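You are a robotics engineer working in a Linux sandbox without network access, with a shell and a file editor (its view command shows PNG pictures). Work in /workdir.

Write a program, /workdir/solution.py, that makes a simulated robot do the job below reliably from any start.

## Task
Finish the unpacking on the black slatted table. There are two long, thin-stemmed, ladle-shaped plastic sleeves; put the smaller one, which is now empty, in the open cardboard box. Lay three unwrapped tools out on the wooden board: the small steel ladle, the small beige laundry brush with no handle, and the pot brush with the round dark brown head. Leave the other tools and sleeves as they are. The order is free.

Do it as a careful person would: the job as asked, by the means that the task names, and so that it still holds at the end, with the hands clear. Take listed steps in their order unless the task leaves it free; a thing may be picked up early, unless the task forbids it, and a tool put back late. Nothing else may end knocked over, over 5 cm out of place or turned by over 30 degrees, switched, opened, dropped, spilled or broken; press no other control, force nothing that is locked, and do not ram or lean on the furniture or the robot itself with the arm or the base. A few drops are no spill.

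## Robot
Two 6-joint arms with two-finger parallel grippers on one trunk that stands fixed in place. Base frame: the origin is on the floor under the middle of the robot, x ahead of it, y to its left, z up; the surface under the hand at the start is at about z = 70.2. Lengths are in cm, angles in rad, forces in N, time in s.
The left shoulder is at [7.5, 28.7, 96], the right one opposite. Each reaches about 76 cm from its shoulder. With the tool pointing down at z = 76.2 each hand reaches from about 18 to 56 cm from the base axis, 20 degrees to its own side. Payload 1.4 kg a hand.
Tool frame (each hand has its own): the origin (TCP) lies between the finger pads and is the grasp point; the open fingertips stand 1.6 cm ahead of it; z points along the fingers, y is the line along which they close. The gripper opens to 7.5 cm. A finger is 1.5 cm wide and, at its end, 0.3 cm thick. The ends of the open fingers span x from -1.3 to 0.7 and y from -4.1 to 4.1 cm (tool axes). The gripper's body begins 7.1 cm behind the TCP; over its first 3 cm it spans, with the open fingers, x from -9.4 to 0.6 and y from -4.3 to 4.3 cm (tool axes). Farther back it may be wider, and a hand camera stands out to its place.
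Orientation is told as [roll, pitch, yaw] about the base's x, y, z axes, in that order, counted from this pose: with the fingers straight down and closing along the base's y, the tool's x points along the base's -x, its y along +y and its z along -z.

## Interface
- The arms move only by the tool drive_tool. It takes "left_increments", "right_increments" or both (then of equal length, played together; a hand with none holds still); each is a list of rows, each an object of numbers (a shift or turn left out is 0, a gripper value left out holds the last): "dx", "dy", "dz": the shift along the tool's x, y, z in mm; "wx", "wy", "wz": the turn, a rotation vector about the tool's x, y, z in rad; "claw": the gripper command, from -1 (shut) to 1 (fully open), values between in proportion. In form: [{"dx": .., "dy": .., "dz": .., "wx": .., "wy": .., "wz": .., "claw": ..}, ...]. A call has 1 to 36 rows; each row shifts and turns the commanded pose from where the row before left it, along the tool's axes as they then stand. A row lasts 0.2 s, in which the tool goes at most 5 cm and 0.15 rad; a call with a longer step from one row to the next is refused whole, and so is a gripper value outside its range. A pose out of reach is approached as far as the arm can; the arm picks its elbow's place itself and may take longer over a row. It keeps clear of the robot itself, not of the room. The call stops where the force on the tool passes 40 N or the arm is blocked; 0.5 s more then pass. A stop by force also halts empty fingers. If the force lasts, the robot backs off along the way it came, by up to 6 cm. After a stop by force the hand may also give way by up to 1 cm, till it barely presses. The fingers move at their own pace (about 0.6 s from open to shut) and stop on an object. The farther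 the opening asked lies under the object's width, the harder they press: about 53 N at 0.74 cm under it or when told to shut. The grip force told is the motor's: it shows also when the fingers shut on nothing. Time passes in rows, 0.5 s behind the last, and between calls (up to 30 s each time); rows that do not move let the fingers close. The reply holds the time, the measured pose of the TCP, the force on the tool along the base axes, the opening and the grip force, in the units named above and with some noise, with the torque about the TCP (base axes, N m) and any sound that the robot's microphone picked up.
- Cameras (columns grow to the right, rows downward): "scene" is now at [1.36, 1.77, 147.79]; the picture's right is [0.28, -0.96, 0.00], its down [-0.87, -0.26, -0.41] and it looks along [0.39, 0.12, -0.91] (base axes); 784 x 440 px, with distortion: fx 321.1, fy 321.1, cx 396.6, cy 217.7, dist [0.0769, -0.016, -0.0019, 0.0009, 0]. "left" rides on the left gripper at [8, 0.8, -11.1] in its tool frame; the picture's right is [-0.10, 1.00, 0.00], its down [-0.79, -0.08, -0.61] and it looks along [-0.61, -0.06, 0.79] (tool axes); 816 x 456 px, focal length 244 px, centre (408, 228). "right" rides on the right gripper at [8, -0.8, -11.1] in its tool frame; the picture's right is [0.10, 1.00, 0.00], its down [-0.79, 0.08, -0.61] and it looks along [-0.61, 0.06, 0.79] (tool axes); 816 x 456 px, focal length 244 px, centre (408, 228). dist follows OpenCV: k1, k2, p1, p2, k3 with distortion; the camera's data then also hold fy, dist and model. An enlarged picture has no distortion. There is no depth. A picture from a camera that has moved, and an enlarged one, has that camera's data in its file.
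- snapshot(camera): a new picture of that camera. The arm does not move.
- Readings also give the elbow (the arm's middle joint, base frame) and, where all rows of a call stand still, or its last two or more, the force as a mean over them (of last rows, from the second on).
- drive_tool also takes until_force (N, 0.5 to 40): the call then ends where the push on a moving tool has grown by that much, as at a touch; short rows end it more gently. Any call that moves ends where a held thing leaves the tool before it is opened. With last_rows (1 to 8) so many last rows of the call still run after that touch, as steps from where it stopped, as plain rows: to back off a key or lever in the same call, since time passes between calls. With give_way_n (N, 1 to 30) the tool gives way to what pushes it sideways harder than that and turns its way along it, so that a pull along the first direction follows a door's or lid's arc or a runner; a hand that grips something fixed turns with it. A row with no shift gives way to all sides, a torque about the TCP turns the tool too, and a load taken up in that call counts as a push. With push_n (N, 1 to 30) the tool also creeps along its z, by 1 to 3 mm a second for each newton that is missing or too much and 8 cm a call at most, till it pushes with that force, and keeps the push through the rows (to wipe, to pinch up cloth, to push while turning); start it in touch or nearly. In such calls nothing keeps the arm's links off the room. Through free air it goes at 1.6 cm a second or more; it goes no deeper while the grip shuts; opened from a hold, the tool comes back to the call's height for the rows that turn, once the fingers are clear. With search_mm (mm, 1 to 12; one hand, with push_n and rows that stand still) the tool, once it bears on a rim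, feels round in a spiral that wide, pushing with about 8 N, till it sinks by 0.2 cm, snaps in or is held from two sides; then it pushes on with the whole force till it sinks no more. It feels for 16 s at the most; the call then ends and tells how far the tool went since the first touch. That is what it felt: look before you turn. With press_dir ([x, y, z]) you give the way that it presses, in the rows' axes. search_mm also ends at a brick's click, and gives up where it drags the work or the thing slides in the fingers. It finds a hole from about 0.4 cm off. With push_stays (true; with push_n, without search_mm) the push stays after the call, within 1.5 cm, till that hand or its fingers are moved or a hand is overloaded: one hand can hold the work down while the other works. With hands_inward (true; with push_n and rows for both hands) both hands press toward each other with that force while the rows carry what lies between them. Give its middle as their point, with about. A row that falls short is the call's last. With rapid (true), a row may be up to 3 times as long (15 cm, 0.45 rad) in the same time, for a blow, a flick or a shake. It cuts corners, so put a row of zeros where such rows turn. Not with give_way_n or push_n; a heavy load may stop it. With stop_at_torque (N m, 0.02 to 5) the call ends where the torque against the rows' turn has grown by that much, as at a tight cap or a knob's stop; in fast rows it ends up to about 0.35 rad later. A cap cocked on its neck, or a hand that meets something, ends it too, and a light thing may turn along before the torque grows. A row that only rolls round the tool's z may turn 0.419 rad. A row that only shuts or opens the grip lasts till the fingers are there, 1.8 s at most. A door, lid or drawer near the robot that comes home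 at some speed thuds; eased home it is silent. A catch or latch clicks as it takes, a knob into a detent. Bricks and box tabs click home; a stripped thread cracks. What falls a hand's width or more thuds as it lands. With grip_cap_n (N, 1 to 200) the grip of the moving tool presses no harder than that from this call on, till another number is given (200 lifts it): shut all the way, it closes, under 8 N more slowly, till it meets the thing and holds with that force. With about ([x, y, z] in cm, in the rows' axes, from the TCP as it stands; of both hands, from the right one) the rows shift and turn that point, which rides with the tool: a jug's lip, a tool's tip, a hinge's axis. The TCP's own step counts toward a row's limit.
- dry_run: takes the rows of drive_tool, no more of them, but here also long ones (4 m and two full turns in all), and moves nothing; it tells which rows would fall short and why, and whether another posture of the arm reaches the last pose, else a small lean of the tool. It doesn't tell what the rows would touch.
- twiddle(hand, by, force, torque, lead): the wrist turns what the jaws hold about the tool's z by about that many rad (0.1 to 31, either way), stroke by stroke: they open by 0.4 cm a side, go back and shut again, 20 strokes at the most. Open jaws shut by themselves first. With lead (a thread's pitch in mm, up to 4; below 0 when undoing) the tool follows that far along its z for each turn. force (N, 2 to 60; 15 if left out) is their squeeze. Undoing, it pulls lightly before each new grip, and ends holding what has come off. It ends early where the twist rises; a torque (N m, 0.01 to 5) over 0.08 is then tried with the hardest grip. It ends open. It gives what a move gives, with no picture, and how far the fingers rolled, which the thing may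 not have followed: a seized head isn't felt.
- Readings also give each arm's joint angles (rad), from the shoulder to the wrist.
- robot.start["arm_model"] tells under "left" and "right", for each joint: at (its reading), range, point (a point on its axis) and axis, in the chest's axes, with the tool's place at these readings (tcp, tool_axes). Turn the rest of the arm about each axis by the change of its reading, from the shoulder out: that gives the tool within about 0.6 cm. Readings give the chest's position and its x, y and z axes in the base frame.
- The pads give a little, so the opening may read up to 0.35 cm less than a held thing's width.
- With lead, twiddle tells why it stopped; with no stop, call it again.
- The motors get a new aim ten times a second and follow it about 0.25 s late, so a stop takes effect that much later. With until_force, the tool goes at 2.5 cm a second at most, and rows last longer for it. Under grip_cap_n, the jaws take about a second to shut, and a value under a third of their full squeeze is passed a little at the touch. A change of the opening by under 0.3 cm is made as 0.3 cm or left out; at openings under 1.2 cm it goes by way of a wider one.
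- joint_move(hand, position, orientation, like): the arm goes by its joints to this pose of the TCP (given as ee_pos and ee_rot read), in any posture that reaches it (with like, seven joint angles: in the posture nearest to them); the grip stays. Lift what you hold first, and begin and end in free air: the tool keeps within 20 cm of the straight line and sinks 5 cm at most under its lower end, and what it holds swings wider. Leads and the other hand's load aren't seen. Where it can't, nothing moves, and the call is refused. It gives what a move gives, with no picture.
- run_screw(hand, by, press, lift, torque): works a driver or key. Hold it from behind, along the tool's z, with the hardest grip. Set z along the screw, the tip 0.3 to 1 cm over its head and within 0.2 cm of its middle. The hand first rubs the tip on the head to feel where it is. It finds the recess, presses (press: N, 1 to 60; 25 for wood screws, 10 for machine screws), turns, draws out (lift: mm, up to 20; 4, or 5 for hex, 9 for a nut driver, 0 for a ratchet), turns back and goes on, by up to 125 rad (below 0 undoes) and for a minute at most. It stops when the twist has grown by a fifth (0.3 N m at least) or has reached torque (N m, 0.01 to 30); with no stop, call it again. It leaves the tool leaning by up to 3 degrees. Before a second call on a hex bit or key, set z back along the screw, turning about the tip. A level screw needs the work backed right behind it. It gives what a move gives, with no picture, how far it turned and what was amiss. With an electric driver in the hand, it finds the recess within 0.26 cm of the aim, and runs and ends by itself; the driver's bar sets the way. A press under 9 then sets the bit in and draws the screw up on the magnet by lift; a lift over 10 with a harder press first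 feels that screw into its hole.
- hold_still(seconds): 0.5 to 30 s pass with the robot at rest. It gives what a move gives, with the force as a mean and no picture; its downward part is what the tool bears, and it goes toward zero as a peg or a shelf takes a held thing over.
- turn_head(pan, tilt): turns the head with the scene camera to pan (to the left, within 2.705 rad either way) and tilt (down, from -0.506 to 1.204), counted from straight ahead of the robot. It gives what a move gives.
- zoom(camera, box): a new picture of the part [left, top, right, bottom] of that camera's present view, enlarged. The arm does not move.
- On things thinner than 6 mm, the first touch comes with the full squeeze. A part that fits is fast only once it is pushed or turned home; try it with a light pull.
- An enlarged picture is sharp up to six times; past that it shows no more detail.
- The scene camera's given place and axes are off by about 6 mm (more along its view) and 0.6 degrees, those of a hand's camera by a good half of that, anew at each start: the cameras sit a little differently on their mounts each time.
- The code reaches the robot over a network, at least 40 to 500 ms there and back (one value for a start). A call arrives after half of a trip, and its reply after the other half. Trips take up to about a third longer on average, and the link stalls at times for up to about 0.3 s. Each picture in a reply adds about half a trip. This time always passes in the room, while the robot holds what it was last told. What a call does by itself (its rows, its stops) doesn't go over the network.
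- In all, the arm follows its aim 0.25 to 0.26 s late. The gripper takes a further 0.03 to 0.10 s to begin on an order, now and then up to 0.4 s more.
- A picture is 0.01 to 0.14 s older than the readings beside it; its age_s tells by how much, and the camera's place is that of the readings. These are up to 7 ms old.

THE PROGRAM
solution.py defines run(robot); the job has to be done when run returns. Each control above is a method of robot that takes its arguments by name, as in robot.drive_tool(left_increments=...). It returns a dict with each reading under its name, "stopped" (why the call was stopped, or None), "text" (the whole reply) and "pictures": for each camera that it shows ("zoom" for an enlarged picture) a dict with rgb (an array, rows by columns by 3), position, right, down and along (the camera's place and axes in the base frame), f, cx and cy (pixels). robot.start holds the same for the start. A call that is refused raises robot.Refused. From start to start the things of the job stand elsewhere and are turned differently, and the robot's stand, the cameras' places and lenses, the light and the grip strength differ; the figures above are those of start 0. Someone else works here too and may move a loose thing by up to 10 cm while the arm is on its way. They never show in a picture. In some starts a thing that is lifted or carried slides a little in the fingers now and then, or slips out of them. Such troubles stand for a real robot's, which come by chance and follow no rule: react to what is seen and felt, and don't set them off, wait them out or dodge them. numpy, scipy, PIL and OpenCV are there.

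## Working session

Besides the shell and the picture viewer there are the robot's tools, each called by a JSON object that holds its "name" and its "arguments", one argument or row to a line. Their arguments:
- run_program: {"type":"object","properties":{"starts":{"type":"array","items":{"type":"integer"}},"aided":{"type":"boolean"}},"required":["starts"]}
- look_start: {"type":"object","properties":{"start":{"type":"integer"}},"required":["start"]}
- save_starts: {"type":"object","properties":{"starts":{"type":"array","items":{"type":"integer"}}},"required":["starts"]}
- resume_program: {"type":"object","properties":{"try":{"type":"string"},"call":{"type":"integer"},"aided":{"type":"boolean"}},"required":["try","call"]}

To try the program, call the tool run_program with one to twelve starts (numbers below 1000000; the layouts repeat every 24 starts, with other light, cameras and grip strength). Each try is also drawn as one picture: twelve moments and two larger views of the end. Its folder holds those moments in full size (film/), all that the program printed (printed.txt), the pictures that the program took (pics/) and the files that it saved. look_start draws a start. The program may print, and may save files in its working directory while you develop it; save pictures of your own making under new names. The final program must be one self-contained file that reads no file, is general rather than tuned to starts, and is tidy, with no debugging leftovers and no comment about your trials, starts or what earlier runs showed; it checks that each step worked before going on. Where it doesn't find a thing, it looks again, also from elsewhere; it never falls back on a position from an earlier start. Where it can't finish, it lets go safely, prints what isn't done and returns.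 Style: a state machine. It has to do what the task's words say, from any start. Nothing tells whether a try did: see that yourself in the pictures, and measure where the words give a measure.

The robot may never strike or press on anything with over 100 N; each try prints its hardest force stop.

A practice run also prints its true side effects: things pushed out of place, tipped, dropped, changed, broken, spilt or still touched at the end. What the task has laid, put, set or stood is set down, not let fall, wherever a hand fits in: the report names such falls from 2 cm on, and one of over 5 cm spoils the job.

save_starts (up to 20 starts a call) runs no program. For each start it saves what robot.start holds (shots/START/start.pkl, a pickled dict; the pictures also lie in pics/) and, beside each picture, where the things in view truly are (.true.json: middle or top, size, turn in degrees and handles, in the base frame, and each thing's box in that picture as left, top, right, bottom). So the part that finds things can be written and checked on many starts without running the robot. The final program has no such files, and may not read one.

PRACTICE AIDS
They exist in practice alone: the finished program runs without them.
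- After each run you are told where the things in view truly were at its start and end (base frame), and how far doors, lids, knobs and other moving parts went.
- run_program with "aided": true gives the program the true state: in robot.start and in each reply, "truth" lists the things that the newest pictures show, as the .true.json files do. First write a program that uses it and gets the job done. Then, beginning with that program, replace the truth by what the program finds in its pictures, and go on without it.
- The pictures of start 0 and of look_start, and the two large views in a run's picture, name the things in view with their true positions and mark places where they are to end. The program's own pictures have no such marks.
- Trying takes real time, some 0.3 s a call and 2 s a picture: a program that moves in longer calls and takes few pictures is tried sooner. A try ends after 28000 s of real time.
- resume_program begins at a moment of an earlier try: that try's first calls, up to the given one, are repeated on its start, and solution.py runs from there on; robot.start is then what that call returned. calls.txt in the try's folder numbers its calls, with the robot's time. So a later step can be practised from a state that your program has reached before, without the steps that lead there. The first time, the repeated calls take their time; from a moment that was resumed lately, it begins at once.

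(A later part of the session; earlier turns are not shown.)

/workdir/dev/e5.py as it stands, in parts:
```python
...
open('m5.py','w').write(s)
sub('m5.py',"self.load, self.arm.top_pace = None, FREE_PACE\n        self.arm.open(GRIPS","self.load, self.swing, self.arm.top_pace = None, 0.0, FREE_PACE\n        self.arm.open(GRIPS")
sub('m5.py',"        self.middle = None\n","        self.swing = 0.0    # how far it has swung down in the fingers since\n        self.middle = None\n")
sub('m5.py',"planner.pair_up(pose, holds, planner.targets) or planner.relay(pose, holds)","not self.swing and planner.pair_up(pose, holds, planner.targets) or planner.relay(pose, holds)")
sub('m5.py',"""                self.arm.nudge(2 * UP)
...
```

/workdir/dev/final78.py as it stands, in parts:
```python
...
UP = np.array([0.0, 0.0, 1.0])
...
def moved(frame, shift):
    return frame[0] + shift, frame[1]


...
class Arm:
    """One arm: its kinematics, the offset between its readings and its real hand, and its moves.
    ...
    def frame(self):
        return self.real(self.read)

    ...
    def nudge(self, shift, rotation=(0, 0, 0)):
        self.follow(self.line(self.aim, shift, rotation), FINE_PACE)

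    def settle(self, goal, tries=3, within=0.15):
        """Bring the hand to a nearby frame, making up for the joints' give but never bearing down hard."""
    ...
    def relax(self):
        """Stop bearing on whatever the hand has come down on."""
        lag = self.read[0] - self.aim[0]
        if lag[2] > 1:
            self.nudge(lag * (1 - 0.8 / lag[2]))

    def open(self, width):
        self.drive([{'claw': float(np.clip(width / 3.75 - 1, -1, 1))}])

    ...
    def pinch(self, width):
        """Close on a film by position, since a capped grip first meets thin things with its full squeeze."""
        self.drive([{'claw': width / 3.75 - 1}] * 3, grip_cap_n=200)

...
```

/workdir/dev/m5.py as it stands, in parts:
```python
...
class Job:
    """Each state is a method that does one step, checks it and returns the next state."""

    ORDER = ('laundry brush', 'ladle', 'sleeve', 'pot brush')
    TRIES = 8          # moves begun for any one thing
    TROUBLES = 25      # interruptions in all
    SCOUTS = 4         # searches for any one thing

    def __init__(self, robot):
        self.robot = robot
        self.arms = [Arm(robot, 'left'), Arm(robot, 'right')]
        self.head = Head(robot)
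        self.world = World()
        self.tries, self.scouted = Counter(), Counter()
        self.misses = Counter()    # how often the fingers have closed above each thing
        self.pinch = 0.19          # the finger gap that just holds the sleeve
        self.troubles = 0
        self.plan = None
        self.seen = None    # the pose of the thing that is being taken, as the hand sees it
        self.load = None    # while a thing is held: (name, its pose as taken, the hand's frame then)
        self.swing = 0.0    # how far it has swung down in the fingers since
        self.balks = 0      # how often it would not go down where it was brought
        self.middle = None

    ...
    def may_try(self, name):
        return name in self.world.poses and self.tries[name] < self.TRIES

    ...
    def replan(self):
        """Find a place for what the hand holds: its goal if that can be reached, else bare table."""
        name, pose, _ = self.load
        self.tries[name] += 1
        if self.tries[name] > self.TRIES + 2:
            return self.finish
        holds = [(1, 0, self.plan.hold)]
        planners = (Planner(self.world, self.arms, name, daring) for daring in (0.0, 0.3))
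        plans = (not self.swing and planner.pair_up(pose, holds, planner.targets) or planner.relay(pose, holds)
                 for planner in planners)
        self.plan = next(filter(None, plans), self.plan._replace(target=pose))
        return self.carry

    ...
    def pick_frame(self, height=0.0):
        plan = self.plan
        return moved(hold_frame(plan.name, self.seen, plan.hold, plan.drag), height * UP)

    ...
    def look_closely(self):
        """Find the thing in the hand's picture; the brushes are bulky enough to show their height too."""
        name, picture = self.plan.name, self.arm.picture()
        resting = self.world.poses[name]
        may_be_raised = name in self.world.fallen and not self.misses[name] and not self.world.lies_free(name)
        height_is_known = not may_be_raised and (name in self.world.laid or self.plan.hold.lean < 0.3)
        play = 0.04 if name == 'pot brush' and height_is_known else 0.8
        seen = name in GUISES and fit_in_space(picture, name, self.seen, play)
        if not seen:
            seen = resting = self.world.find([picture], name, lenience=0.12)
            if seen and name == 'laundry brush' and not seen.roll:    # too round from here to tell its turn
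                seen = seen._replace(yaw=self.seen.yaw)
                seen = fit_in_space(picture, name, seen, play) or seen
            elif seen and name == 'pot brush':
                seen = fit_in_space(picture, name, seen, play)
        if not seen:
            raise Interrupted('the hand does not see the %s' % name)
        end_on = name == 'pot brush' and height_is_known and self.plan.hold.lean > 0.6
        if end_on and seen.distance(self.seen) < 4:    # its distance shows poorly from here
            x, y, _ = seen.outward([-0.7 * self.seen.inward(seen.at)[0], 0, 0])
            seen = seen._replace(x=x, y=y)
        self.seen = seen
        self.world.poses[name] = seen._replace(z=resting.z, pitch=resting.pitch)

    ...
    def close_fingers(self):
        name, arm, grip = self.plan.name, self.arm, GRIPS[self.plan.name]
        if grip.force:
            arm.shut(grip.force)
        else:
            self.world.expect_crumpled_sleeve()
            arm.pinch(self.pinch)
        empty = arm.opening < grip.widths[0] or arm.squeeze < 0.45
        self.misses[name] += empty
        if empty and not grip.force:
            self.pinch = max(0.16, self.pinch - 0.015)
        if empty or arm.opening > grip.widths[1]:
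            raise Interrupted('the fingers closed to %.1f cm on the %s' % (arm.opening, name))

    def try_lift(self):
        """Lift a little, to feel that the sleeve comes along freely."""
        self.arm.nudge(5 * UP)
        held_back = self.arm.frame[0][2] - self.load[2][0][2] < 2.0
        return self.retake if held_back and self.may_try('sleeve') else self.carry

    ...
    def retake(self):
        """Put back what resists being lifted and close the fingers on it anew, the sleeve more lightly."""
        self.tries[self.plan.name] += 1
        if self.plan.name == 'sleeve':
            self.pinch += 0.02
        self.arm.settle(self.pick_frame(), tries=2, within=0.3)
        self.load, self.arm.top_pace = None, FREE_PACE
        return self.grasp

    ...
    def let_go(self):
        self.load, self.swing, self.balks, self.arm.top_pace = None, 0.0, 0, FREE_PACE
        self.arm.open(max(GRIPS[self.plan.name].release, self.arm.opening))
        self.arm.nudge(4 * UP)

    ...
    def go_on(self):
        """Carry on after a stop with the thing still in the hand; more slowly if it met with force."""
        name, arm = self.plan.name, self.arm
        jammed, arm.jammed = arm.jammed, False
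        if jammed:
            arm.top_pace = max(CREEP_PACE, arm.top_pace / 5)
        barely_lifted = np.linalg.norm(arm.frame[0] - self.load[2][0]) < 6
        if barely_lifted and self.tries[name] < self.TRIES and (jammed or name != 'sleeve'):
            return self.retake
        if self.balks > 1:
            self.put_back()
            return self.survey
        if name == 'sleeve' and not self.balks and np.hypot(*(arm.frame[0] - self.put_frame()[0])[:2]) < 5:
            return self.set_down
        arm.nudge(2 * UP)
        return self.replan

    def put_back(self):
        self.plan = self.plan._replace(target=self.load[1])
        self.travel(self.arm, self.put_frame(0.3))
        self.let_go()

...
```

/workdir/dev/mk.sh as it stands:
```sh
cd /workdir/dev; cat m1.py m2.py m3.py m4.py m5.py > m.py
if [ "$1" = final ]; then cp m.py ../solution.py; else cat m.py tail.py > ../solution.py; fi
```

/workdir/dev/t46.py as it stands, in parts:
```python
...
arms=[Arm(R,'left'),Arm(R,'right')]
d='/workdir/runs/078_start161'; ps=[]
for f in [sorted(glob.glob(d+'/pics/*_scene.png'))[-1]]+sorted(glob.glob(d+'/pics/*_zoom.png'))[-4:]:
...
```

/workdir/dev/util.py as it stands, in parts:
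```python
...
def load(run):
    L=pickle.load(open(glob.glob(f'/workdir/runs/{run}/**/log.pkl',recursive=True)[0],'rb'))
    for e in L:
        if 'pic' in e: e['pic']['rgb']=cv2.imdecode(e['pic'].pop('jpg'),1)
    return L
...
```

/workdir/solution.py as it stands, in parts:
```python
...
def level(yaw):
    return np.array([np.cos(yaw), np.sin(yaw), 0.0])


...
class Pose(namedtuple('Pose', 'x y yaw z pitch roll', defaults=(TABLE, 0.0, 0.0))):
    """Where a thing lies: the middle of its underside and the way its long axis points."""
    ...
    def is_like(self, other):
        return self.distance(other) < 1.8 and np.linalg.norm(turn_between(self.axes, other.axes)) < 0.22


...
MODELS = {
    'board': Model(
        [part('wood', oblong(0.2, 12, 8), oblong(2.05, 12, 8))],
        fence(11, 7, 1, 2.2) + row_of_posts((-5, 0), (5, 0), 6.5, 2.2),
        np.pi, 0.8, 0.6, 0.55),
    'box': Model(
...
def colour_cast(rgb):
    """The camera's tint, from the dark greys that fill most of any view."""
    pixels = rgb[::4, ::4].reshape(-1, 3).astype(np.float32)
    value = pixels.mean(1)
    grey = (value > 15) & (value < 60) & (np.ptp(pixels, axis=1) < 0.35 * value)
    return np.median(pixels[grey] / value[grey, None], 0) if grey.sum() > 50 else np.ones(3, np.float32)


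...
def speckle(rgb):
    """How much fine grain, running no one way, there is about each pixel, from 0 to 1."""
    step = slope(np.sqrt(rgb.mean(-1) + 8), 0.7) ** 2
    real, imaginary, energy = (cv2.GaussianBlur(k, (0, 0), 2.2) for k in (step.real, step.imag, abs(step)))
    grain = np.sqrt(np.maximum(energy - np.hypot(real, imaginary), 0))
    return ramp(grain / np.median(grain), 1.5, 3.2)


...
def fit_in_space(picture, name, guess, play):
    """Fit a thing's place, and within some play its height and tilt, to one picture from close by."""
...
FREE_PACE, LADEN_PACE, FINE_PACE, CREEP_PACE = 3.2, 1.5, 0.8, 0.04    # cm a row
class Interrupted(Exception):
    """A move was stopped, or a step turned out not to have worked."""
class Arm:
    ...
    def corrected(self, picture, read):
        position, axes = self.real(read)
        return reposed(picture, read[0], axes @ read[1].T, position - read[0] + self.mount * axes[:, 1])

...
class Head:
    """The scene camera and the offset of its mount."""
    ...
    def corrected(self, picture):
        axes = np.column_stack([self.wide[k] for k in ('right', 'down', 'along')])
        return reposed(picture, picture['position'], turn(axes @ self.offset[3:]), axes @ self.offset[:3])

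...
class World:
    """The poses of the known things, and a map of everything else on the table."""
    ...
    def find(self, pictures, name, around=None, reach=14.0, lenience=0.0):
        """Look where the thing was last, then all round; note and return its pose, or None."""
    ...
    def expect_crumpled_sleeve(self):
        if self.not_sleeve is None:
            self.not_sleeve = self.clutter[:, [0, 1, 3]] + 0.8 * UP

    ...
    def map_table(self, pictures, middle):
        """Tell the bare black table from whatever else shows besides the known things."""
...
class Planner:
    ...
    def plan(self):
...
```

View /workdir/runs/080_start161/pics/109_right.png

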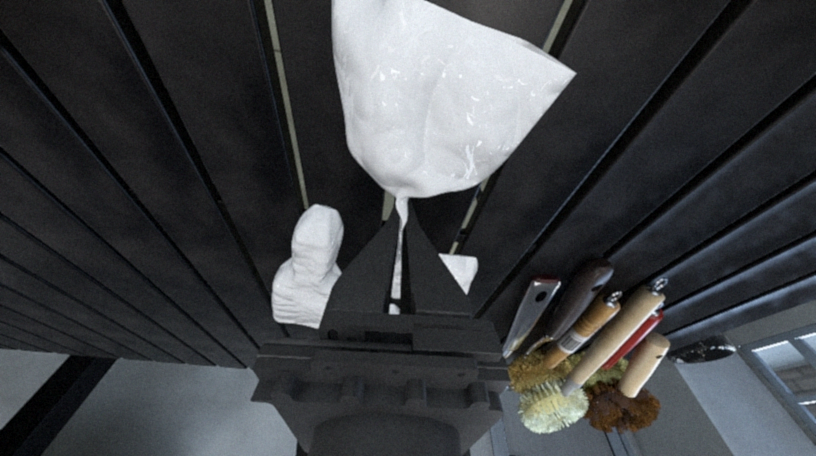

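```bash
cd /workdir && cat > dev/x1.py <<'EOF'

import time as _t
def run(robot):
    arm = Arm(robot, 'right'); t0 = _t.time()
    def show(tag):
        print(tag, np.round(arm.read[0], 2), arm.opening, arm.squeeze, 'real %.0f' % (_t.time() - t0))
    def truth():
        for t in robot.snapshot(camera='right').get('truth') or []:
            if t['name'] == 'sauce ladle sleeve': print('   ', t)
    base = (arm.frame[0] * [1, 1, 0] + [0.4, 0, 72.2], arm.frame[1])
    for shift in (1.5, 0.0, 3.0):
        try:
            arm.open(4.6); show('open'); truth()
            arm.settle(moved(base, [shift, 0.07 * shift, 0]), tries=3, within=0.25); show('at %.1f' % shift)
            arm.relax()
            arm.pinch(0.19); show('pinched')
            z = arm.read[0][2]
            arm.nudge(4 * UP); show('rise %.1f' % (arm.read[0][2] - z))
            arm.nudge(-4 * UP); show('down')
        except Interrupted as e:
            print(e)
    arm.open(4.6)
EOF
cat dev/final78.py dev/x1.py > solution.py
```

```text
(no output)
```

{"name": "resume_program", "arguments": {
  "try": "078_start161",
  "call": 86,
  "aided": true
}}

```text
start 161: the program ran to its end; ended at 228 s after 25 calls; force stops 0; side effects: none; picture: runs/082_start161/film.png
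truly, at the start (base frame, cm): sauce ladle sleeve middle [54.9, -8.5, 70.9]; dispatch carton middle [29.7, 11.8, 76.7], turned -90.0 degrees; sauce ladle middle [31.1, -17.0, 70.8], turned -21.0 degrees; wooden board middle [35.0, -33.0, 71.3], turned 0.0 degrees; laundry brush middle [59.4, -27.6, 71.4], turned -21.0 degrees; coir pot brush middle [72.7, 22.1, 74.6], turned 16.0 degrees; paper cup middle [50.5, -45.0, 75.8], turned -90.0 degrees
truly, at the end (base frame, cm): sauce ladle sleeve middle [54.2, -8.1, 71.6]; dispatch carton middle [29.7, 11.8, 76.7], turned -90.0 degrees; sauce ladle middle [36.3, -27.9, 73.0], turned -7.0 degrees; wooden board middle [35.0, -33.0, 71.3], turned 0.0 degrees; coir pot brush middle [72.7, 22.1, 74.6], turned 16.0 degrees; flat brush sleeve middle [62.8, -15.0, 71.0]; laundry brush sleeve middle [72.3, -8.9, 71.8]; ladle sleeve middle [74.9, -2.3, 71.1]; skimmer middle [74.2, 12.1, 71.3], turned 15.0 degrees; wok turner middle [77.0, 7.9, 71.1], turned 10.0 degrees; sisal pot brush middle [70.8, 13.4, 71.9], turned 9.0 degrees; nylon pot brush middle [69.8, 14.8, 73.9], turned 4.0 degrees; red-handled pot brush middle [70.6, 20.1, 71.6], turned 21.0 degrees; shoe brush sleeve middle [87.8, -12.7, 71.4]; paper cup middle [50.5, -45.0, 75.8], turned -90.0 degrees; oil dish middle [63.5, -46.5, 72.5], turned -90.0 degrees
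open [53.05 -7.61 74.78] 4.55 0.0 real 20
    {'name': 'sauce ladle sleeve', 'centre': [54.2, -8.0, 71.6], 'corners': [[65.3, -6.6, 70.5], [44.6, -3.4, 72.7], [43.6, -11.8, 70.9], [65.3, -9.0, 70.3]], 'top_z': 74.3}
at 1.5 [55.46 -7.35 76.04] 4.55 0.2 real 25
pinched [54.66 -7.83 77.62] 0.11 0.0 real 28
the arm fell short
open [54.6  -7.83 77.7 ] 4.63 0.1 real 30
    {'name': 'sauce ladle sleeve', 'centre': [54.2, -8.0, 71.6], 'corners': [[65.3, -6.6, 70.5], [44.6, -3.4, 72.7], [43.6, -11.8, 70.9], [65.3, -9.0, 70.3]], 'top_z': 74.3}
at 0.0 [53.84 -7.4  72.62] 4.63 0.1 real 39
pinched [53.86 -7.4  72.89] 0.7 26.4 real 114
rise 0.3 [53.8  -7.5  73.16] 0.63 22.9 real 139
down [53.87 -7.41 72.89] 0.58 22.4 real 163
open [53.88 -7.42 72.9 ] 4.55 0.1 real 177
    {'name': 'sauce ladle sleeve', 'centre': [54.2, -8.1, 71.6], 'corners': [[65.2, -6.6, 70.5], [44.6, -3.4, 72.8], [43.6, -11.8, 70.9], [65.3, -8.9, 70.2]], 'top_z': 74.3}
at 3.0 [55.5  -7.82 72.58] 4.55 0.1 real 187
pinched [55.24 -7.72 72.98] 0.94 48.7 real 247
rise 0.3 [55.12 -7.5  73.26] 0.34 16.7 real 271
down [55.2  -7.37 73.02] 0.29 13.9 real 296
```

```bash
cd /workdir && cp dev/final78.py solution.py; ls runs/082*/pics
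```

```text
111_right.json
111_right.png
120_right.json
120_right.png
129_right.json
129_right.png
```

```bash
cd /workdir/dev && for i in 1 2 3 4 5; do cp m$i.py bak78_m$i.py; done && cat > e27.py <<'EOF'
def sub(f,a,b):
    s=open(f).read(); assert s.count(a)==1,(f,a,s.count(a)); open(f,'w').write(s.replace(a,b))
f='m5.py'
sub(f,'''    TROUBLES = 25 ''','''    RETAKES = 3        # new grips within one move
    TROUBLES = 25 ''')
sub(f,'''        self.balks = 0      # how often it would not go down where it was brought
''','''        self.retakes = 0    # how often it would not come up
        self.balks = 0      # how often it would not go down where it was brought
''')
sub(f,'''        if self.tries[name] > self.TRIES + 2:
            return self.finish
''','''        if self.tries[name] > self.TRIES + 2:
            self.put_back()
            return self.survey
''')
sub(f,'''                seen = fit_in_space(picture, name, seen, play)
        if not seen:''','''                half_hidden = self.plan.hold.lean < 0.1 and seen.is_like(self.seen)    # behind the gripper
                seen = fit_in_space(picture, name, seen, play) or half_hidden and seen
        if not seen:''')
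sub(f,"arm.pinch(self.pinch)","arm.pinch(self.pinch + 0.02 * self.retakes)")
sub(f,'''        self.misses[name] += empty
        if empty and not grip.force:
            self.pinch = max(0.16, self.pinch - 0.015)
''','''        if empty and not self.retakes:
            self.misses[name] += 1
''')
sub(f,"arm.pinch(self.pinch + 0.02 * self.retakes)","arm.pinch(self.PINCH - 0.015 * min(self.misses[name], 2) + 0.02 * self.retakes)")
sub(f,'''        self.pinch = 0.19          # the finger gap that just holds the sleeve
''','')
sub(f,'''    SCOUTS = 4         # searches for any one thing
''','''    SCOUTS = 4         # searches for any one thing
    PINCH = 0.19       # the finger gap that just holds the sleeve
''')
sub(f,"return self.retake if held_back and self.may_try('sleeve') else self.carry","return self.retake if held_back else self.carry")
sub(f,'''        self.tries[self.plan.name] += 1
        if self.plan.name == 'sleeve':
            self.pinch += 0.02
        self.arm.settle(self.pick_frame(), tries=2, within=0.3)
        self.load, self.arm.top_pace = None, FREE_PACE
''','''        self.retakes += 1
        self.arm.settle(self.pick_frame(), tries=2, within=0.3)
        self.load, self.arm.top_pace = None, FREE_PACE
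        if self.retakes > self.RETAKES:
            raise Interrupted('the %s does not come up' % self.plan.name)
''')
sub(f,'''        self.load, self.swing, self.balks, self.arm.top_pace = None, 0.0, 0, FREE_PACE
''','''        self.load, self.swing, self.arm.top_pace = None, 0.0, FREE_PACE
        self.retakes = self.balks = 0
''')
sub(f,"if barely_lifted and self.tries[name] < self.TRIES and (jammed","if barely_lifted and (jammed")
EOF
python e27.py && diff bak78_m5.py m5.py; sh mk.sh && cat >> ../solution.py <<'EOF'
_run0=run
class _R:
    def __init__(s,r,start): s._r=r; s.start=start
    def __getattr__(s,k): return getattr(s._r,k)
def run(robot):
    arm=Arm(robot,'right'); arm.open(4.6); arm.aim=arm.read; arm.nudge(4*UP)
    MODELS['sleeve']=MODELS['sleeve']._replace(sure=0.45)
    _run0(_R(robot,robot.hold_still(seconds=.5)))
EOF
```

```text
7a8
>     RETAKES = 3        # new grips within one move
9a11
>     PINCH = 0.19       # the finger gap that just holds the sleeve
18d19
<         self.pinch = 0.19          # the finger gap that just holds the sleeve
23a25
>         self.retakes = 0    # how often it would not come up
164c166,167
<             return self.finish
---
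>             self.put_back()
>             return self.survey
203c206,207
<                 seen = fit_in_space(picture, name, seen, play)
---
>                 half_hidden = self.plan.hold.lean < 0.1 and seen.is_like(self.seen)    # behind the gripper
>                 seen = fit_in_space(picture, name, seen, play) or half_hidden and seen
260c264
<             arm.pinch(self.pinch)
---
>             arm.pinch(self.PINCH - 0.015 * min(self.misses[name], 2) + 0.02 * self.retakes)
262,264c266,267
<         self.misses[name] += empty
<         if empty and not grip.force:
<             self.pinch = max(0.16, self.pinch - 0.015)
---
>         if empty and not self.retakes:
>             self.misses[name] += 1
272c275
<         return self.retake if held_back and self.may_try('sleeve') else self.carry
---
>         return self.retake if held_back else self.carry
320,322c323
<         self.tries[self.plan.name] += 1
<         if self.plan.name == 'sleeve':
<             self.pinch += 0.02
---
>         self.retakes += 1
324a326,327
>         if self.retakes > self.RETAKES:
>             raise Interrupted('the %s does not come up' % self.plan.name)
395c398,399
<         self.load, self.swing, self.balks, self.arm.top_pace = None, 0.0, 0, FREE_PACE
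---
>         self.load, self.swing, self.arm.top_pace = None, 0.0, FREE_PACE
>         self.retakes = self.balks = 0
428c432
<         if barely_lifted and self.tries[name] < self.TRIES and (jammed or name != 'sleeve'):
---
>         if barely_lifted and (jammed or name != 'sleeve'):
```

{"name": "resume_program", "arguments": {
  "try": "078_start161",
  "call": 86,
  "aided": true
}}

```text
start 161: the program ran to its end; ended at 407 s after 103 calls; force stops 0; side effects: none; picture: runs/083_start161/film.png
truly, at the start (base frame, cm): sauce ladle sleeve middle [54.9, -8.5, 70.9]; dispatch carton middle [29.7, 11.8, 76.7], turned -90.0 degrees; sauce ladle middle [31.1, -17.0, 70.8], turned -21.0 degrees; wooden board middle [35.0, -33.0, 71.3], turned 0.0 degrees; laundry brush middle [59.4, -27.6, 71.4], turned -21.0 degrees; coir pot brush middle [72.7, 22.1, 74.6], turned 16.0 degrees; paper cup middle [50.5, -45.0, 75.8], turned -90.0 degrees
truly, at the end (base frame, cm): sauce ladle sleeve middle [54.2, -8.0, 71.6]; dispatch carton middle [29.7, 11.8, 76.7], turned -90.0 degrees; sauce ladle middle [36.3, -27.9, 73.0], turned -7.0 degrees; wooden board middle [35.0, -33.0, 71.3], turned 0.0 degrees; laundry brush middle [28.0, -33.2, 73.6], turned -101.0 degrees; coir pot brush middle [36.2, -36.9, 74.0], turned 14.0 degrees; paper cup middle [50.5, -45.0, 75.8], turned -90.0 degrees
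Not done: sleeve.
```

```bash
cd /workdir && cp dev/final78.py solution.py; grep -v "head \(board\|box\|cup\|ladle\|laundry\|pot\)" runs/083_start161/log.txt | cut -c1-170 | head -170
```

```text
  0 182.8 BEGIN
  1 184.5 ORIENT
 16 219.6 CALIBRATE
 28 245.3   head [-0.1 -0.1 0.7] [0.04 -0.51 0.03] left[0.06 -0.04 -0.45][1.2 -0.8 1.7]0.01 right[-0.19 -0.02 -0.23][1.6 3.4 -2.0]0.25 boarderr [-0.2 0.4 -0.0] boxerr [0.
 28 245.3 SURVEY
 33 245.3   find#14 head sleeve [0.56] [74.7 -1.7 -177.5 70.2] err [20.0 6.0 97.8]
 33 245.3 CHOOSE
 33 245.3   plan pot brush  left merit 1.04 place -3.5 head 0 lean 46 -> [44.0 -17.0 -15.0 70.2] cpu 2.8
 33 245.3 APPROACH
 35 285.3 ALIGN
 36 286.5     settle [69.1 21.3 80.2] off tool-xy/z [-0.25 0.14 -0.56] rot [0.2 0.4 0.0] lag [0.1 0.1 0.5]
 37 286.5   fit#18 [72.9 21.5 15.8 73.0 13.9] err [-0.3 -0.7 -0.2]
 40 290.9     settle [69.1 20.4 77.7] off tool-xy/z [0.08 -0.12 -0.22] rot [0.2 -0.1 -0.0] lag [0.0 -0.1 0.3]
 41 290.9   fit#19 [72.9 21.7 16.1 72.9 14.6] err [-0.2 -0.6 0.1]
 43 293.7     settle [69.1 20.6 77.6] off tool-xy/z [-0.10 0.00 -0.07] rot [-0.3 0.4 0.2] lag [0.0 -0.3 0.1]
 43 293.7 GRASP
 49 301.6     settle [69.1 20.6 74.2] off tool-xy/z [-0.25 0.06 -0.32] rot [-0.1 0.4 0.2] lag [0.0 -0.3 0.4]
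 50 303.8     shut 1.87
 50 303.8 CARRY
 53 317.7   swing#20 [0.0 -3.5] true tilt 2
 53 317.7 SET_DOWN
 55 326.1     settle [40.3 -16.0 74.0] off tool-xy/z [-0.22 0.11 -0.54] rot [-0.1 0.3 0.2] lag [-0.3 -0.1 0.2]
 59 331.1     settle [40.3 -16.0 71.7] off tool-xy/z [0.38 -0.38 0.66] rot [0.3 -0.9 -0.2] lag [1.2 -1.7 2.2]
 62 337.3 SURVEY
 69 347.4   find#24 head sleeve [0.57] [74.7 -1.7 -177.5 70.2] err [20.0 6.0 97.8]
 69 347.4 CHOOSE
 69 347.4   plan pot brush  right merit 0.99 place -3.5 head 0 lean 10 -> [35.9 -37.0 14.1 72.4] cpu 0.4
 69 347.4 APPROACH
 71 358.7 ALIGN
 72 359.9     settle [40.8 -15.7 78.4] off tool-xy/z [-0.02 -0.09 -0.10] rot [-0.1 -0.0 0.1] lag [0.4 0.1 0.4]
 73 359.9   fit#28 [44.1 -16.1 -17.9 70.2 0.0] err [-0.2 0.9 -0.9]
 76 364.3     settle [40.8 -15.0 75.8] off tool-xy/z [0.02 0.07 -0.13] rot [-0.1 -0.1 -0.1] lag [0.1 0.1 0.1]
 77 364.3   fit#29 [44.1 -16.1 -18.5 70.2 0.0] err [-0.2 0.9 -1.5]
 80 368.2     settle [40.8 -14.9 75.8] off tool-xy/z [-0.01 -0.04 -0.16] rot [0.0 -0.1 -0.1] lag [-0.0 -0.1 -0.3]
 80 368.2 GRASP
 84 373.4     settle [40.8 -14.9 72.4] off tool-xy/z [-0.06 -0.01 -0.18] rot [0.1 0.1 0.2] lag [0.3 0.0 0.4]
 85 375.4     shut 1.85
 85 375.4 CARRY
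 88 387.1   swing#30 [0.0 -3.5] true tilt 1
 89 387.1   moved#31 board stays 0.58 [0.56]  err [-0.2 0.4 -0.0]
 89 387.1 SET_DOWN
 90 394.5     settle [32.5 -37.9 76.5] off tool-xy/z [0.14 -0.15 -0.01] rot [-0.0 0.1 -0.1] lag [0.1 -0.1 0.2]
 91 396.1     settle [32.5 -37.9 74.2] off tool-xy/z [0.14 -0.15 0.18] rot [0.1 -0.1 -0.2] lag [0.2 -0.2 0.4]
 92 396.1   moved#32 board stays 0.63 [0.65]  err [-0.2 0.4 -0.0]
 94 400.5 SURVEY
100 404.9   find#36 head sleeve [0.56] [74.7 -1.7 -177.5 70.2] err [20.0 6.0 97.8]
100 404.9 CHOOSE
100 404.9 FINISH
100 404.9 PRINT Not done: sleeve.
100 404.9 real 291 s
```

```bash
cd /workdir/dev; cat > t47.py <<'EOF'
from fv import *
import json
d='/workdir/runs/078_start161'; ps=[]
for f in [d+'/pics/085_scene.png']+[d+'/pics/%03d_zoom.png'%k for k in (86,87,88,89)]:
    p={k:np.array(v) if isinstance(v,list) else v for k,v in json.load(open(f[:-3]+'json')).items()}
    p['rgb']=cv2.imread(f)[:,:,::-1].copy(); p['clear']=np.full(p['rgb'].shape[:2],255,np.uint8); p['cast']=ps[0]['cast'] if ps else colour_cast(p['rgb']); p['grain']=speckle(p['rgb']); p['sway']=.005; ps.append(p)
h=Head(None); h.wide=ps[0]; h.offset=np.r_[-.1,-.1,.7,np.radians([.04,-.51,.03])]; ps=[h.corrected(p) for p in ps]
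a=ps[0]['along']; mid=Pose(*52*level(np.arctan2(a[1],a[0]))[:2],0); w=World()
for n in MODELS: print(n,np.round(w.find(ps,n,mid,55),1))
w.map_table(ps,mid); w.expect_crumpled_sleeve()
open('x2.py','w').write('''
_run0=run
class _R:
    def __init__(s,r,start): s._r=r; s.start=start
    def __getattr__(s,k): return getattr(s._r,k)
def run(robot):
    arm=Arm(robot,'right'); arm.open(4.6); arm.aim=arm.read; arm.nudge(4*UP)
    i0=World.__init__
    def init(s): i0(s); s.not_sleeve=np.array(%s); s.laid|={'ladle','laundry brush'}
    World.__init__=init
    _run0(_R(robot,robot.hold_still(seconds=.5)))
'''%np.round(w.not_sleeve,1).tolist())
EOF
python t47.py; sh mk.sh; cat x2.py >> ../solution.py
```

```text
board [ 34.9 -32.6   0.   70.2   0.    0. ]
box [30.2 12.   1.6 70.2  0.   0. ]
cup [ 50.2 -44.5   0.   70.2   0.    0. ]
sleeve [54.9 -8.1  0.1 70.2  0.   0. ]
ladle [ 35.4 -27.3  -0.1  72.4   0.    0. ]
laundry brush [ 27.9 -33.    1.3  72.4   0.    0. ]
pot brush [72.9 22.4  0.3 73.1  0.3  0. ]
```

{"name": "resume_program", "arguments": {
  "try": "078_start161",
  "call": 86,
  "aided": true
}}

```text
start 161: the program ran to its end; ended at 469 s after 131 calls; force stops 0; side effects: none; picture: runs/084_start161/film.png
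truly, at the start (base frame, cm): sauce ladle sleeve middle [54.9, -8.5, 70.9]; dispatch carton middle [29.7, 11.8, 76.7], turned -90.0 degrees; sauce ladle middle [31.1, -17.0, 70.8], turned -21.0 degrees; wooden board middle [35.0, -33.0, 71.3], turned 0.0 degrees; laundry brush middle [59.4, -27.6, 71.4], turned -21.0 degrees; coir pot brush middle [72.7, 22.1, 74.6], turned 16.0 degrees; paper cup middle [50.5, -45.0, 75.8], turned -90.0 degrees
truly, at the end (base frame, cm): sauce ladle sleeve middle [30.5, 10.7, 71.8]; dispatch carton middle [29.7, 11.8, 76.7], turned -90.0 degrees; sauce ladle middle [36.3, -27.9, 73.0], turned -7.0 degrees; wooden board middle [35.0, -33.0, 71.3], turned 0.0 degrees; laundry brush middle [28.0, -33.2, 73.6], turned -101.0 degrees; coir pot brush middle [36.2, -36.8, 74.0], turned 13.0 degrees; paper cup middle [50.5, -45.0, 75.8], turned -90.0 degrees
Done: the sleeve is in the box, the tools on the board.
```

```bash
cd /workdir && cp dev/final78.py solution.py; grep -v "head \(board\|box\|cup\|ladle\|laundry\|pot\)\|settle" runs/084_start161/log.txt | cut -c1-170 | head -190
```

```text
  0 182.8 BEGIN
  1 184.5 ORIENT
 16 219.4 CALIBRATE
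 28 245.5   head [-0.1 -0.1 0.7] [0.05 -0.52 0.03] left[0.05 -0.04 -0.43][1.2 -0.7 1.8]0.04 right[-0.20 -0.02 -0.23][1.5 3.3 -2.0]0.25 boarderr [-0.2 0.4 0.0] boxerr [0.4
 28 245.5 SURVEY
 33 245.5   find#14 head sleeve [0.54] [55.2 -7.5 1.0 70.2] err [0.5 0.2 -83.7]
 33 245.5 CHOOSE
 33 245.5   plan sleeve  right merit 0.84 place -2.0 head 0 lean 10 -> [30.1 13.5 75.6 70.8] cpu 0.0
 33 245.5 APPROACH
 35 279.9 ALIGN
 37 281.2   find#18 hand sleeve [0.57] [55.9 -6.6 0.0 70.2] err [1.2 1.1 -84.7]
 40 284.5   find#19 hand sleeve [0.55] [56.1 -6.6 0.0 70.2] err [1.4 1.1 -84.7]
 41 286.4 GRASP
 48 300.3     shut pinch 2.56 59.4
 48 300.3 TRY_LIFT
 49 302.8   shut rise 3.0 squeeze 5.6
 49 302.8 CARRY
 52 315.9   moved#20 box stays 0.45 [0.42]  err [0.4 0.2 -0.0]
 52 315.9 SET_DOWN
 57 326.2   moved#21 box stays 0.41 [0.4]  err [0.4 0.2 -0.0]
 59 330.9 LOOK_IN_BOX
 61 333.1   boxed True
 61 333.1 SURVEY
 67 341.4   find#25 head sleeve [] [30.1 12.0 90.0 70.8] err [0.3 0.7 12.7]
 67 341.4 CHOOSE
 67 341.4   plan pot brush  left merit 1.46 place -3.5 head 0 lean 46 -> [38.0 -15.0 0.0 70.2] cpu 0.7
 67 341.4 APPROACH
 69 354.5 ALIGN
 71 355.8   fit#29 [72.6 21.5 15.9 73.0 14.6] err [-0.6 -0.8 -0.1]
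 74 359.2   fit#30 [72.8 21.5 15.7 72.9 14.2] err [-0.3 -0.8 -0.3]
 77 363.3 GRASP
 81 369.5     shut 1.84
 81 369.5 CARRY
 84 385.4   swing#31 [0.0 -3.5] true tilt 1
 84 385.4 SET_DOWN
 93 402.9 SURVEY
100 413.0   find#35 head sleeve [] [30.1 12.0 90.0 70.8] err [0.3 0.7 12.7]
100 413.0 CHOOSE
100 413.0   plan pot brush  right merit 0.99 place -3.5 head 0 lean 10 -> [36.0 -37.0 14.1 72.4] cpu 0.3
100 413.0 APPROACH
102 423.9 ALIGN
104 425.0   fit#39 [38.2 -13.5 -5.1 70.2 0.0] err [-0.3 1.3 -1.1]
106 427.6   fit#40 [38.1 -13.5 -2.9 70.2 0.0] err [-0.4 1.3 1.1]
109 431.6 GRASP
113 437.6     shut 1.85
113 437.6 CARRY
116 448.9   swing#41 [0.0 -3.5] true tilt 1
117 448.9   moved#42 board stays 0.58 [0.57]  err [-0.2 0.4 0.0]
117 448.9 SET_DOWN
120 457.8   moved#43 board stays 0.64 [0.64]  err [-0.2 0.4 0.0]
122 462.3 SURVEY
128 466.7   find#47 head sleeve [] [30.1 12.0 90.0 70.8] err [0.3 0.7 12.7]
128 466.7 CHOOSE
128 466.7 FINISH
128 466.7 PRINT Done: the sleeve is in the box, the tools on the board.
128 466.7 real 663 s
```

```bash
cd /workdir/dev && sed -i 's/    RETAKES = 3        #/    RETAKES = 2        #/' m5.py && sh mk.sh final && cp ../solution.py final85.py && cd .. && python -c "import solution; print('ok')" && grep -n "self.pinch\|RETAKES" solution.py; awk 'length>120' solution.py; tail -4 solution.py
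```

```text
ok
1292:    RETAKES = 2        # new grips within one move
1610:        if self.retakes > self.RETAKES:


def run(robot):
    Job(robot).run()
```

{"name": "run_program", "arguments": {
  "starts": [171,173,175,177,179,181,183,185,187,189,191,241]
}}

```text
start 171: the program ran to its end; ended at 341 s after 171 calls; force stops 0; side effects: none; picture: runs/085_start171/film.png
truly, at the start (base frame, cm): sauce ladle sleeve middle [54.9, -8.5, 70.9]; dispatch carton middle [31.6, 15.2, 76.7], turned -78.0 degrees; sauce ladle middle [23.5, -15.7, 70.6], turned -8.0 degrees; wooden board middle [35.0, -33.0, 71.3], turned 0.0 degrees; laundry brush middle [66.5, -25.4, 71.4], turned -26.0 degrees; coir pot brush middle [72.7, 22.1, 74.6], turned 16.0 degrees; paper cup middle [50.5, -45.0, 75.8], turned -90.0 degrees
truly, at the end (base frame, cm): sauce ladle sleeve middle [29.7, 17.3, 72.0]; dispatch carton middle [31.6, 15.2, 76.7], turned -78.0 degrees; sauce ladle middle [35.8, -27.1, 73.0], turned -6.0 degrees; wooden board middle [35.0, -33.0, 71.3], turned 0.0 degrees; laundry brush middle [27.2, -32.7, 73.6], turned -74.0 degrees; coir pot brush middle [38.2, -36.5, 74.0], turned 13.0 degrees; paper cup middle [50.5, -45.0, 75.8], turned -90.0 degrees
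Done: the sleeve is in the box, the tools on the board.

start 173: the program ran to its end; ended at 388 s after 214 calls; force stops 0; side effects: none; picture: runs/085_start173/film.png
truly, at the start (base frame, cm): sauce ladle sleeve middle [59.9, -3.5, 70.9]; dispatch carton middle [38.2, 21.4, 76.7], turned 79.0 degrees; sauce ladle middle [33.1, -9.5, 70.8], turned 19.0 degrees; wooden board middle [40.0, -28.0, 71.3], turned 0.0 degrees; laundry brush middle [67.9, -30.1, 71.4], turned -179.0 degrees; coir pot brush middle [77.7, 27.1, 74.6], turned 16.0 degrees; paper cup middle [55.5, -40.0, 75.8], turned -90.0 degrees
truly, at the end (base frame, cm): sauce ladle sleeve middle [36.9, 21.3, 72.0]; dispatch carton middle [38.2, 21.4, 76.7], turned 79.0 degrees; sauce ladle middle [40.0, -27.5, 73.0], turned 36.0 degrees; wooden board middle [40.0, -28.0, 71.3], turned 0.0 degrees; laundry brush middle [33.0, -25.4, 73.6], turned 141.0 degrees; coir pot brush middle [43.3, -31.8, 74.0], turned 17.0 degrees
Interrupted in grasp: the fingers closed to 0.2 cm on the sleeve
Done: the sleeve is in the box, the tools on the board.

start 175: the program ran to its end; ended at 363 s after 201 calls; force stops 0; side effects: none; picture: runs/085_start175/film.png
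truly, at the start (base frame, cm): sauce ladle sleeve middle [54.9, -8.5, 70.9]; dispatch carton middle [31.8, 14.6, 76.7], turned -95.0 degrees; sauce ladle middle [24.1, -12.3, 70.6], turned -3.0 degrees; wooden board middle [35.0, -33.0, 71.3], turned 0.0 degrees; laundry brush middle [60.6, -35.8, 71.4], turned -68.0 degrees; coir pot brush middle [72.7, 22.1, 74.6], turned 16.0 degrees; paper cup middle [50.5, -45.0, 75.8], turned -90.0 degrees
truly, at the end (base frame, cm): sauce ladle sleeve middle [32.9, 13.3, 71.7]; dispatch carton middle [31.8, 14.6, 76.7], turned -95.0 degrees; sauce ladle middle [36.8, -28.0, 73.0], turned -7.0 degrees; wooden board middle [35.0, -33.0, 71.3], turned 0.0 degrees; laundry brush middle [26.9, -32.7, 73.6], turned -76.0 degrees; coir pot brush middle [36.0, -37.0, 74.0], turned 9.0 degrees; paper cup middle [50.5, -45.0, 75.8], turned -90.0 degrees
Interrupted in carry: stopped in row 8 (right hand): the held thing left the tool; the commanded pose is now the measured one
Done: the sleeve is in the box, the tools on the board.

start 177: the program ran to its end; ended at 363 s after 179 calls; force stops 0; side effects: none; picture: runs/085_start177/film.png
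truly, at the start (base frame, cm): sauce ladle sleeve middle [54.9, 1.5, 70.9]; dispatch carton middle [28.2, 16.5, 76.7], turned -95.0 degrees; sauce ladle middle [35.5, -8.4, 70.8], turned 171.0 degrees; wooden board middle [35.0, -23.0, 71.3], turned 0.0 degrees; laundry brush middle [56.4, -15.2, 71.4], turned 170.0 degrees; coir pot brush middle [72.7, 32.1, 74.6], turned 16.0 degrees; paper cup middle [50.5, -35.0, 75.8], turned -90.0 degrees
truly, at the end (base frame, cm): sauce ladle sleeve middle [28.3, 16.6, 71.9]; dispatch carton middle [28.2, 16.5, 76.7], turned -95.0 degrees; sauce ladle middle [33.9, -18.2, 73.0], turned -174.0 degrees; wooden board middle [35.0, -23.0, 71.3], turned 0.0 degrees; laundry brush middle [33.4, -23.3, 73.6], turned 166.0 degrees; coir pot brush middle [38.4, -27.5, 74.0], turned 14.0 degrees
Done: the sleeve is in the box, the tools on the board.

start 179: the program ran to its end; ended at 366 s after 187 calls; force stops 0; side effects: none; picture: runs/085_start179/film.png
truly, at the start (base frame, cm): sauce ladle sleeve middle [59.9, -3.5, 70.9]; dispatch carton middle [32.2, 18.0, 76.7], turned 80.0 degrees; sauce ladle middle [28.8, -11.6, 70.6], turned -13.0 degrees; wooden board middle [40.0, -28.0, 71.3], turned 0.0 degrees; laundry brush middle [63.9, -19.6, 71.4], turned 174.0 degrees; paper cup middle [55.5, -40.0, 75.8], turned -90.0 degrees
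truly, at the end (base frame, cm): sauce ladle sleeve middle [32.4, 20.7, 71.6]; dispatch carton middle [32.2, 18.0, 76.7], turned 80.0 degrees; sauce ladle middle [38.6, -26.8, 73.0], turned 36.0 degrees; wooden board middle [40.0, -28.0, 71.3], turned 0.0 degrees; laundry brush middle [33.0, -23.8, 73.6], turned 136.0 degrees; coir pot brush middle [42.5, -31.2, 74.0], turned 16.0 degrees
Done: the sleeve is in the box, the tools on the board.

start 181: the program ran to its end; ended at 380 s after 181 calls; force stops 0; side effects: none; picture: runs/085_start181/film.png
truly, at the start (base frame, cm): sauce ladle sleeve middle [54.9, -3.5, 70.9]; dispatch carton middle [34.4, 15.0, 76.7], turned -6.0 degrees; sauce ladle middle [23.3, -9.3, 70.6], turned 9.0 degrees; wooden board middle [35.0, -28.0, 71.3], turned 0.0 degrees; laundry brush middle [65.5, -20.0, 71.4], turned 68.0 degrees; coir pot brush middle [72.7, 27.1, 74.6], turned 16.0 degrees; paper cup middle [50.5, -40.0, 75.8], turned -90.0 degrees
truly, at the end (base frame, cm): sauce ladle sleeve middle [34.7, 13.9, 71.8]; dispatch carton middle [34.4, 15.0, 76.7], turned -6.0 degrees; sauce ladle middle [36.8, -23.3, 73.0], turned -7.0 degrees; wooden board middle [35.0, -28.0, 71.3], turned 0.0 degrees; laundry brush middle [28.2, -28.6, 73.6], turned 79.0 degrees; coir pot brush middle [36.3, -32.7, 74.0], turned 14.0 degrees; paper cup middle [50.5, -40.0, 75.8], turned -90.0 degrees
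Done: the sleeve is in the box, the tools on the board.

start 183: the program ran to its end; ended at 380 s after 195 calls; force stops 0; side effects: none; picture: runs/085_start183/film.png
truly, at the start (base frame, cm): sauce ladle sleeve middle [54.9, -8.5, 70.9]; dispatch carton middle [29.7, 11.8, 76.7], turned -90.0 degrees; sauce ladle middle [23.5, -14.1, 70.6], turned -26.0 degrees; wooden board middle [35.0, -33.0, 71.3], turned 0.0 degrees; laundry brush middle [64.0, -34.0, 71.4], turned 79.0 degrees; coir pot brush middle [72.7, 22.1, 74.6], turned 16.0 degrees; paper cup middle [50.5, -45.0, 75.8], turned -90.0 degrees
truly, at the end (base frame, cm): sauce ladle sleeve middle [30.2, 11.8, 71.8]; dispatch carton middle [29.7, 11.8, 76.7], turned -90.0 degrees; sauce ladle middle [37.0, -28.1, 73.0], turned -6.0 degrees; wooden board middle [35.0, -33.0, 71.3], turned 0.0 degrees; laundry brush middle [28.4, -33.2, 73.6], turned -155.0 degrees; coir pot brush middle [35.7, -37.2, 74.0], turned 13.0 degrees; paper cup middle [50.5, -45.0, 75.8], turned -90.0 degrees
Done: the sleeve is in the box, the tools on the board.

start 185: the program ran to its end; ended at 357 s after 173 calls; force stops 0; side effects: none; picture: runs/085_start185/film.png
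truly, at the start (base frame, cm): sauce ladle sleeve middle [54.9, -8.5, 70.9]; dispatch carton middle [29.7, 11.8, 76.7], turned -90.0 degrees; sauce ladle middle [31.1, -17.0, 70.8], turned -21.0 degrees; wooden board middle [35.0, -33.0, 71.3], turned 0.0 degrees; laundry brush middle [59.4, -27.6, 71.4], turned -21.0 degrees; coir pot brush middle [72.7, 22.1, 74.6], turned 16.0 degrees; paper cup middle [50.5, -45.0, 75.8], turned -90.0 degrees
truly, at the end (base frame, cm): sauce ladle sleeve middle [31.0, 11.9, 71.8]; dispatch carton middle [29.7, 11.8, 76.7], turned -90.0 degrees; sauce ladle middle [36.8, -27.9, 73.0], turned -6.0 degrees; wooden board middle [35.0, -33.0, 71.3], turned 0.0 degrees; laundry brush middle [28.0, -33.1, 73.6], turned -101.0 degrees; coir pot brush middle [36.6, -36.7, 74.0], turned 13.0 degrees; paper cup middle [50.5, -45.0, 75.8], turned -90.0 degrees
Done: the sleeve is in the box, the tools on the board.

start 187: the program ran to its end; ended at 325 s after 171 calls; force stops 0; side effects: none; picture: runs/085_start187/film.png
truly, at the start (base frame, cm): sauce ladle sleeve middle [54.9, -8.5, 70.9]; dispatch carton middle [32.7, 16.6, 76.7], turned 84.0 degrees; sauce ladle middle [23.8, -13.6, 70.6], turned 12.0 degrees; wooden board middle [35.0, -33.0, 71.3], turned 0.0 degrees; laundry brush middle [55.0, -30.1, 71.4], turned -123.0 degrees; coir pot brush middle [72.7, 22.1, 74.6], turned 16.0 degrees; paper cup middle [50.5, -45.0, 75.8], turned -90.0 degrees
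truly, at the end (base frame, cm): sauce ladle sleeve middle [31.7, 17.9, 71.8]; dispatch carton middle [32.7, 16.6, 76.7], turned 84.0 degrees; sauce ladle middle [35.8, -28.0, 73.0], turned -6.0 degrees; wooden board middle [35.0, -33.0, 71.3], turned 0.0 degrees; laundry brush middle [28.4, -33.6, 73.6], turned 164.0 degrees; coir pot brush middle [37.0, -37.5, 74.0], turned 15.0 degrees; paper cup middle [50.5, -45.0, 75.8], turned -90.0 degrees
Done: the sleeve is in the box, the tools on the board.

start 189: the program ran to its end; ended at 404 s after 235 calls; force stops 0; side effects: none; picture: runs/085_start189/film.png
truly, at the start (base frame, cm): sauce ladle sleeve middle [54.9, -8.5, 70.9]; dispatch carton middle [35.3, 15.5, 76.7], turned 168.0 degrees; sauce ladle middle [23.8, -15.8, 70.6], turned -20.0 degrees; wooden board middle [35.0, -33.0, 71.3], turned 0.0 degrees; laundry brush middle [64.6, -30.3, 71.4], turned -68.0 degrees; coir pot brush middle [72.7, 22.1, 74.6], turned 16.0 degrees; paper cup middle [50.5, -45.0, 75.8], turned -90.0 degrees
truly, at the end (base frame, cm): sauce ladle sleeve middle [37.3, 14.5, 71.7]; dispatch carton middle [35.2, 15.5, 76.7], turned 170.0 degrees; sauce ladle middle [35.7, -28.0, 73.0], turned -7.0 degrees; wooden board middle [35.0, -33.0, 71.3], turned 0.0 degrees; laundry brush middle [28.0, -33.1, 73.6], turned 164.0 degrees; coir pot brush middle [35.5, -37.1, 74.0], turned 15.0 degrees; paper cup middle [50.5, -45.0, 75.8], turned -90.0 degrees
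Interrupted in grasp: the fingers went down to what lies under the pot brush
Done: the sleeve is in the box, the tools on the board.

start 191: the program ran to its end; ended at 372 s after 165 calls; force stops 0; side effects: none; picture: runs/085_start191/film.png
truly, at the start (base frame, cm): sauce ladle sleeve middle [54.9, 1.5, 70.9]; dispatch carton middle [35.3, 19.8, 76.7], turned 3.0 degrees; sauce ladle middle [28.5, -7.7, 70.8], turned -179.0 degrees; wooden board middle [35.0, -23.0, 71.3], turned 0.0 degrees; laundry brush middle [69.4, -15.3, 71.4], turned 109.0 degrees; coir pot brush middle [72.7, 32.1, 74.6], turned 16.0 degrees; paper cup middle [50.5, -35.0, 75.8], turned -90.0 degrees
truly, at the end (base frame, cm): sauce ladle sleeve middle [37.3, 20.8, 71.9]; dispatch carton middle [35.3, 19.8, 76.7], turned 3.0 degrees; sauce ladle middle [34.7, -27.8, 73.0], turned 173.0 degrees; wooden board middle [35.0, -23.0, 71.3], turned 0.0 degrees; laundry brush middle [33.7, -23.5, 73.6], turned 165.0 degrees; coir pot brush middle [37.3, -19.0, 74.0], turned -16.0 degrees
Done: the sleeve is in the box, the tools on the board.

start 241: the program ran to its end; ended at 483 s after 205 calls; force stops 0; side effects: none; picture: runs/085_start241/film.png
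truly, at the start (base frame, cm): sauce ladle sleeve middle [45.0, -40.1, 70.9]; dispatch carton middle [48.7, -76.2, 76.7], turned -128.0 degrees; sauce ladle middle [71.6, -58.3, 70.5], turned 134.0 degrees; wooden board middle [76.4, -36.8, 71.3], turned 135.0 degrees; laundry brush middle [47.9, -20.4, 71.4], turned -36.0 degrees; coir pot brush middle [10.8, -49.1, 74.6], turned 151.0 degrees; nylon pot brush middle [17.9, -46.0, 73.9], turned 139.0 degrees; ladle sleeve middle [26.4, -30.2, 71.1]; laundry brush sleeve middle [33.0, -27.5, 71.8]; wok turner middle [17.7, -36.0, 71.1], turned 145.0 degrees; skimmer middle [16.7, -41.0, 71.3], turned 150.0 degrees; sisal pot brush middle [18.2, -44.2, 71.9], turned 144.0 degrees; laundry brush middle [32.6, -27.2, 71.4], turned 137.0 degrees; flat brush middle [43.8, -29.6, 71.5], turned 124.0 degrees; red-handled pot brush middle [13.7, -49.2, 71.6], turned 156.0 degrees; flat brush sleeve middle [44.0, -29.9, 71.0]
truly, at the end (base frame, cm): sauce ladle sleeve middle [52.0, -75.4, 71.8]; dispatch carton middle [48.6, -76.2, 76.7], turned -128.0 degrees; sauce ladle middle [74.8, -35.7, 73.0], turned 167.0 degrees; wooden board middle [76.4, -36.8, 71.3], turned 135.0 degrees; laundry brush middle [73.8, -29.7, 73.6], turned 16.0 degrees; coir pot brush middle [77.0, -41.2, 74.0], turned -21.0 degrees; red-handled pot brush middle [13.7, -49.1, 71.6], turned 157.0 degrees; nylon pot brush middle [17.9, -46.0, 73.9], turned 139.0 degrees; sisal pot brush middle [18.2, -44.2, 71.9], turned 144.0 degrees; skimmer middle [16.7, -41.0, 71.3], turned 150.0 degrees; wok turner middle [17.7, -36.0, 71.1], turned 145.0 degrees
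Done: the sleeve is in the box, the tools on the board.
```

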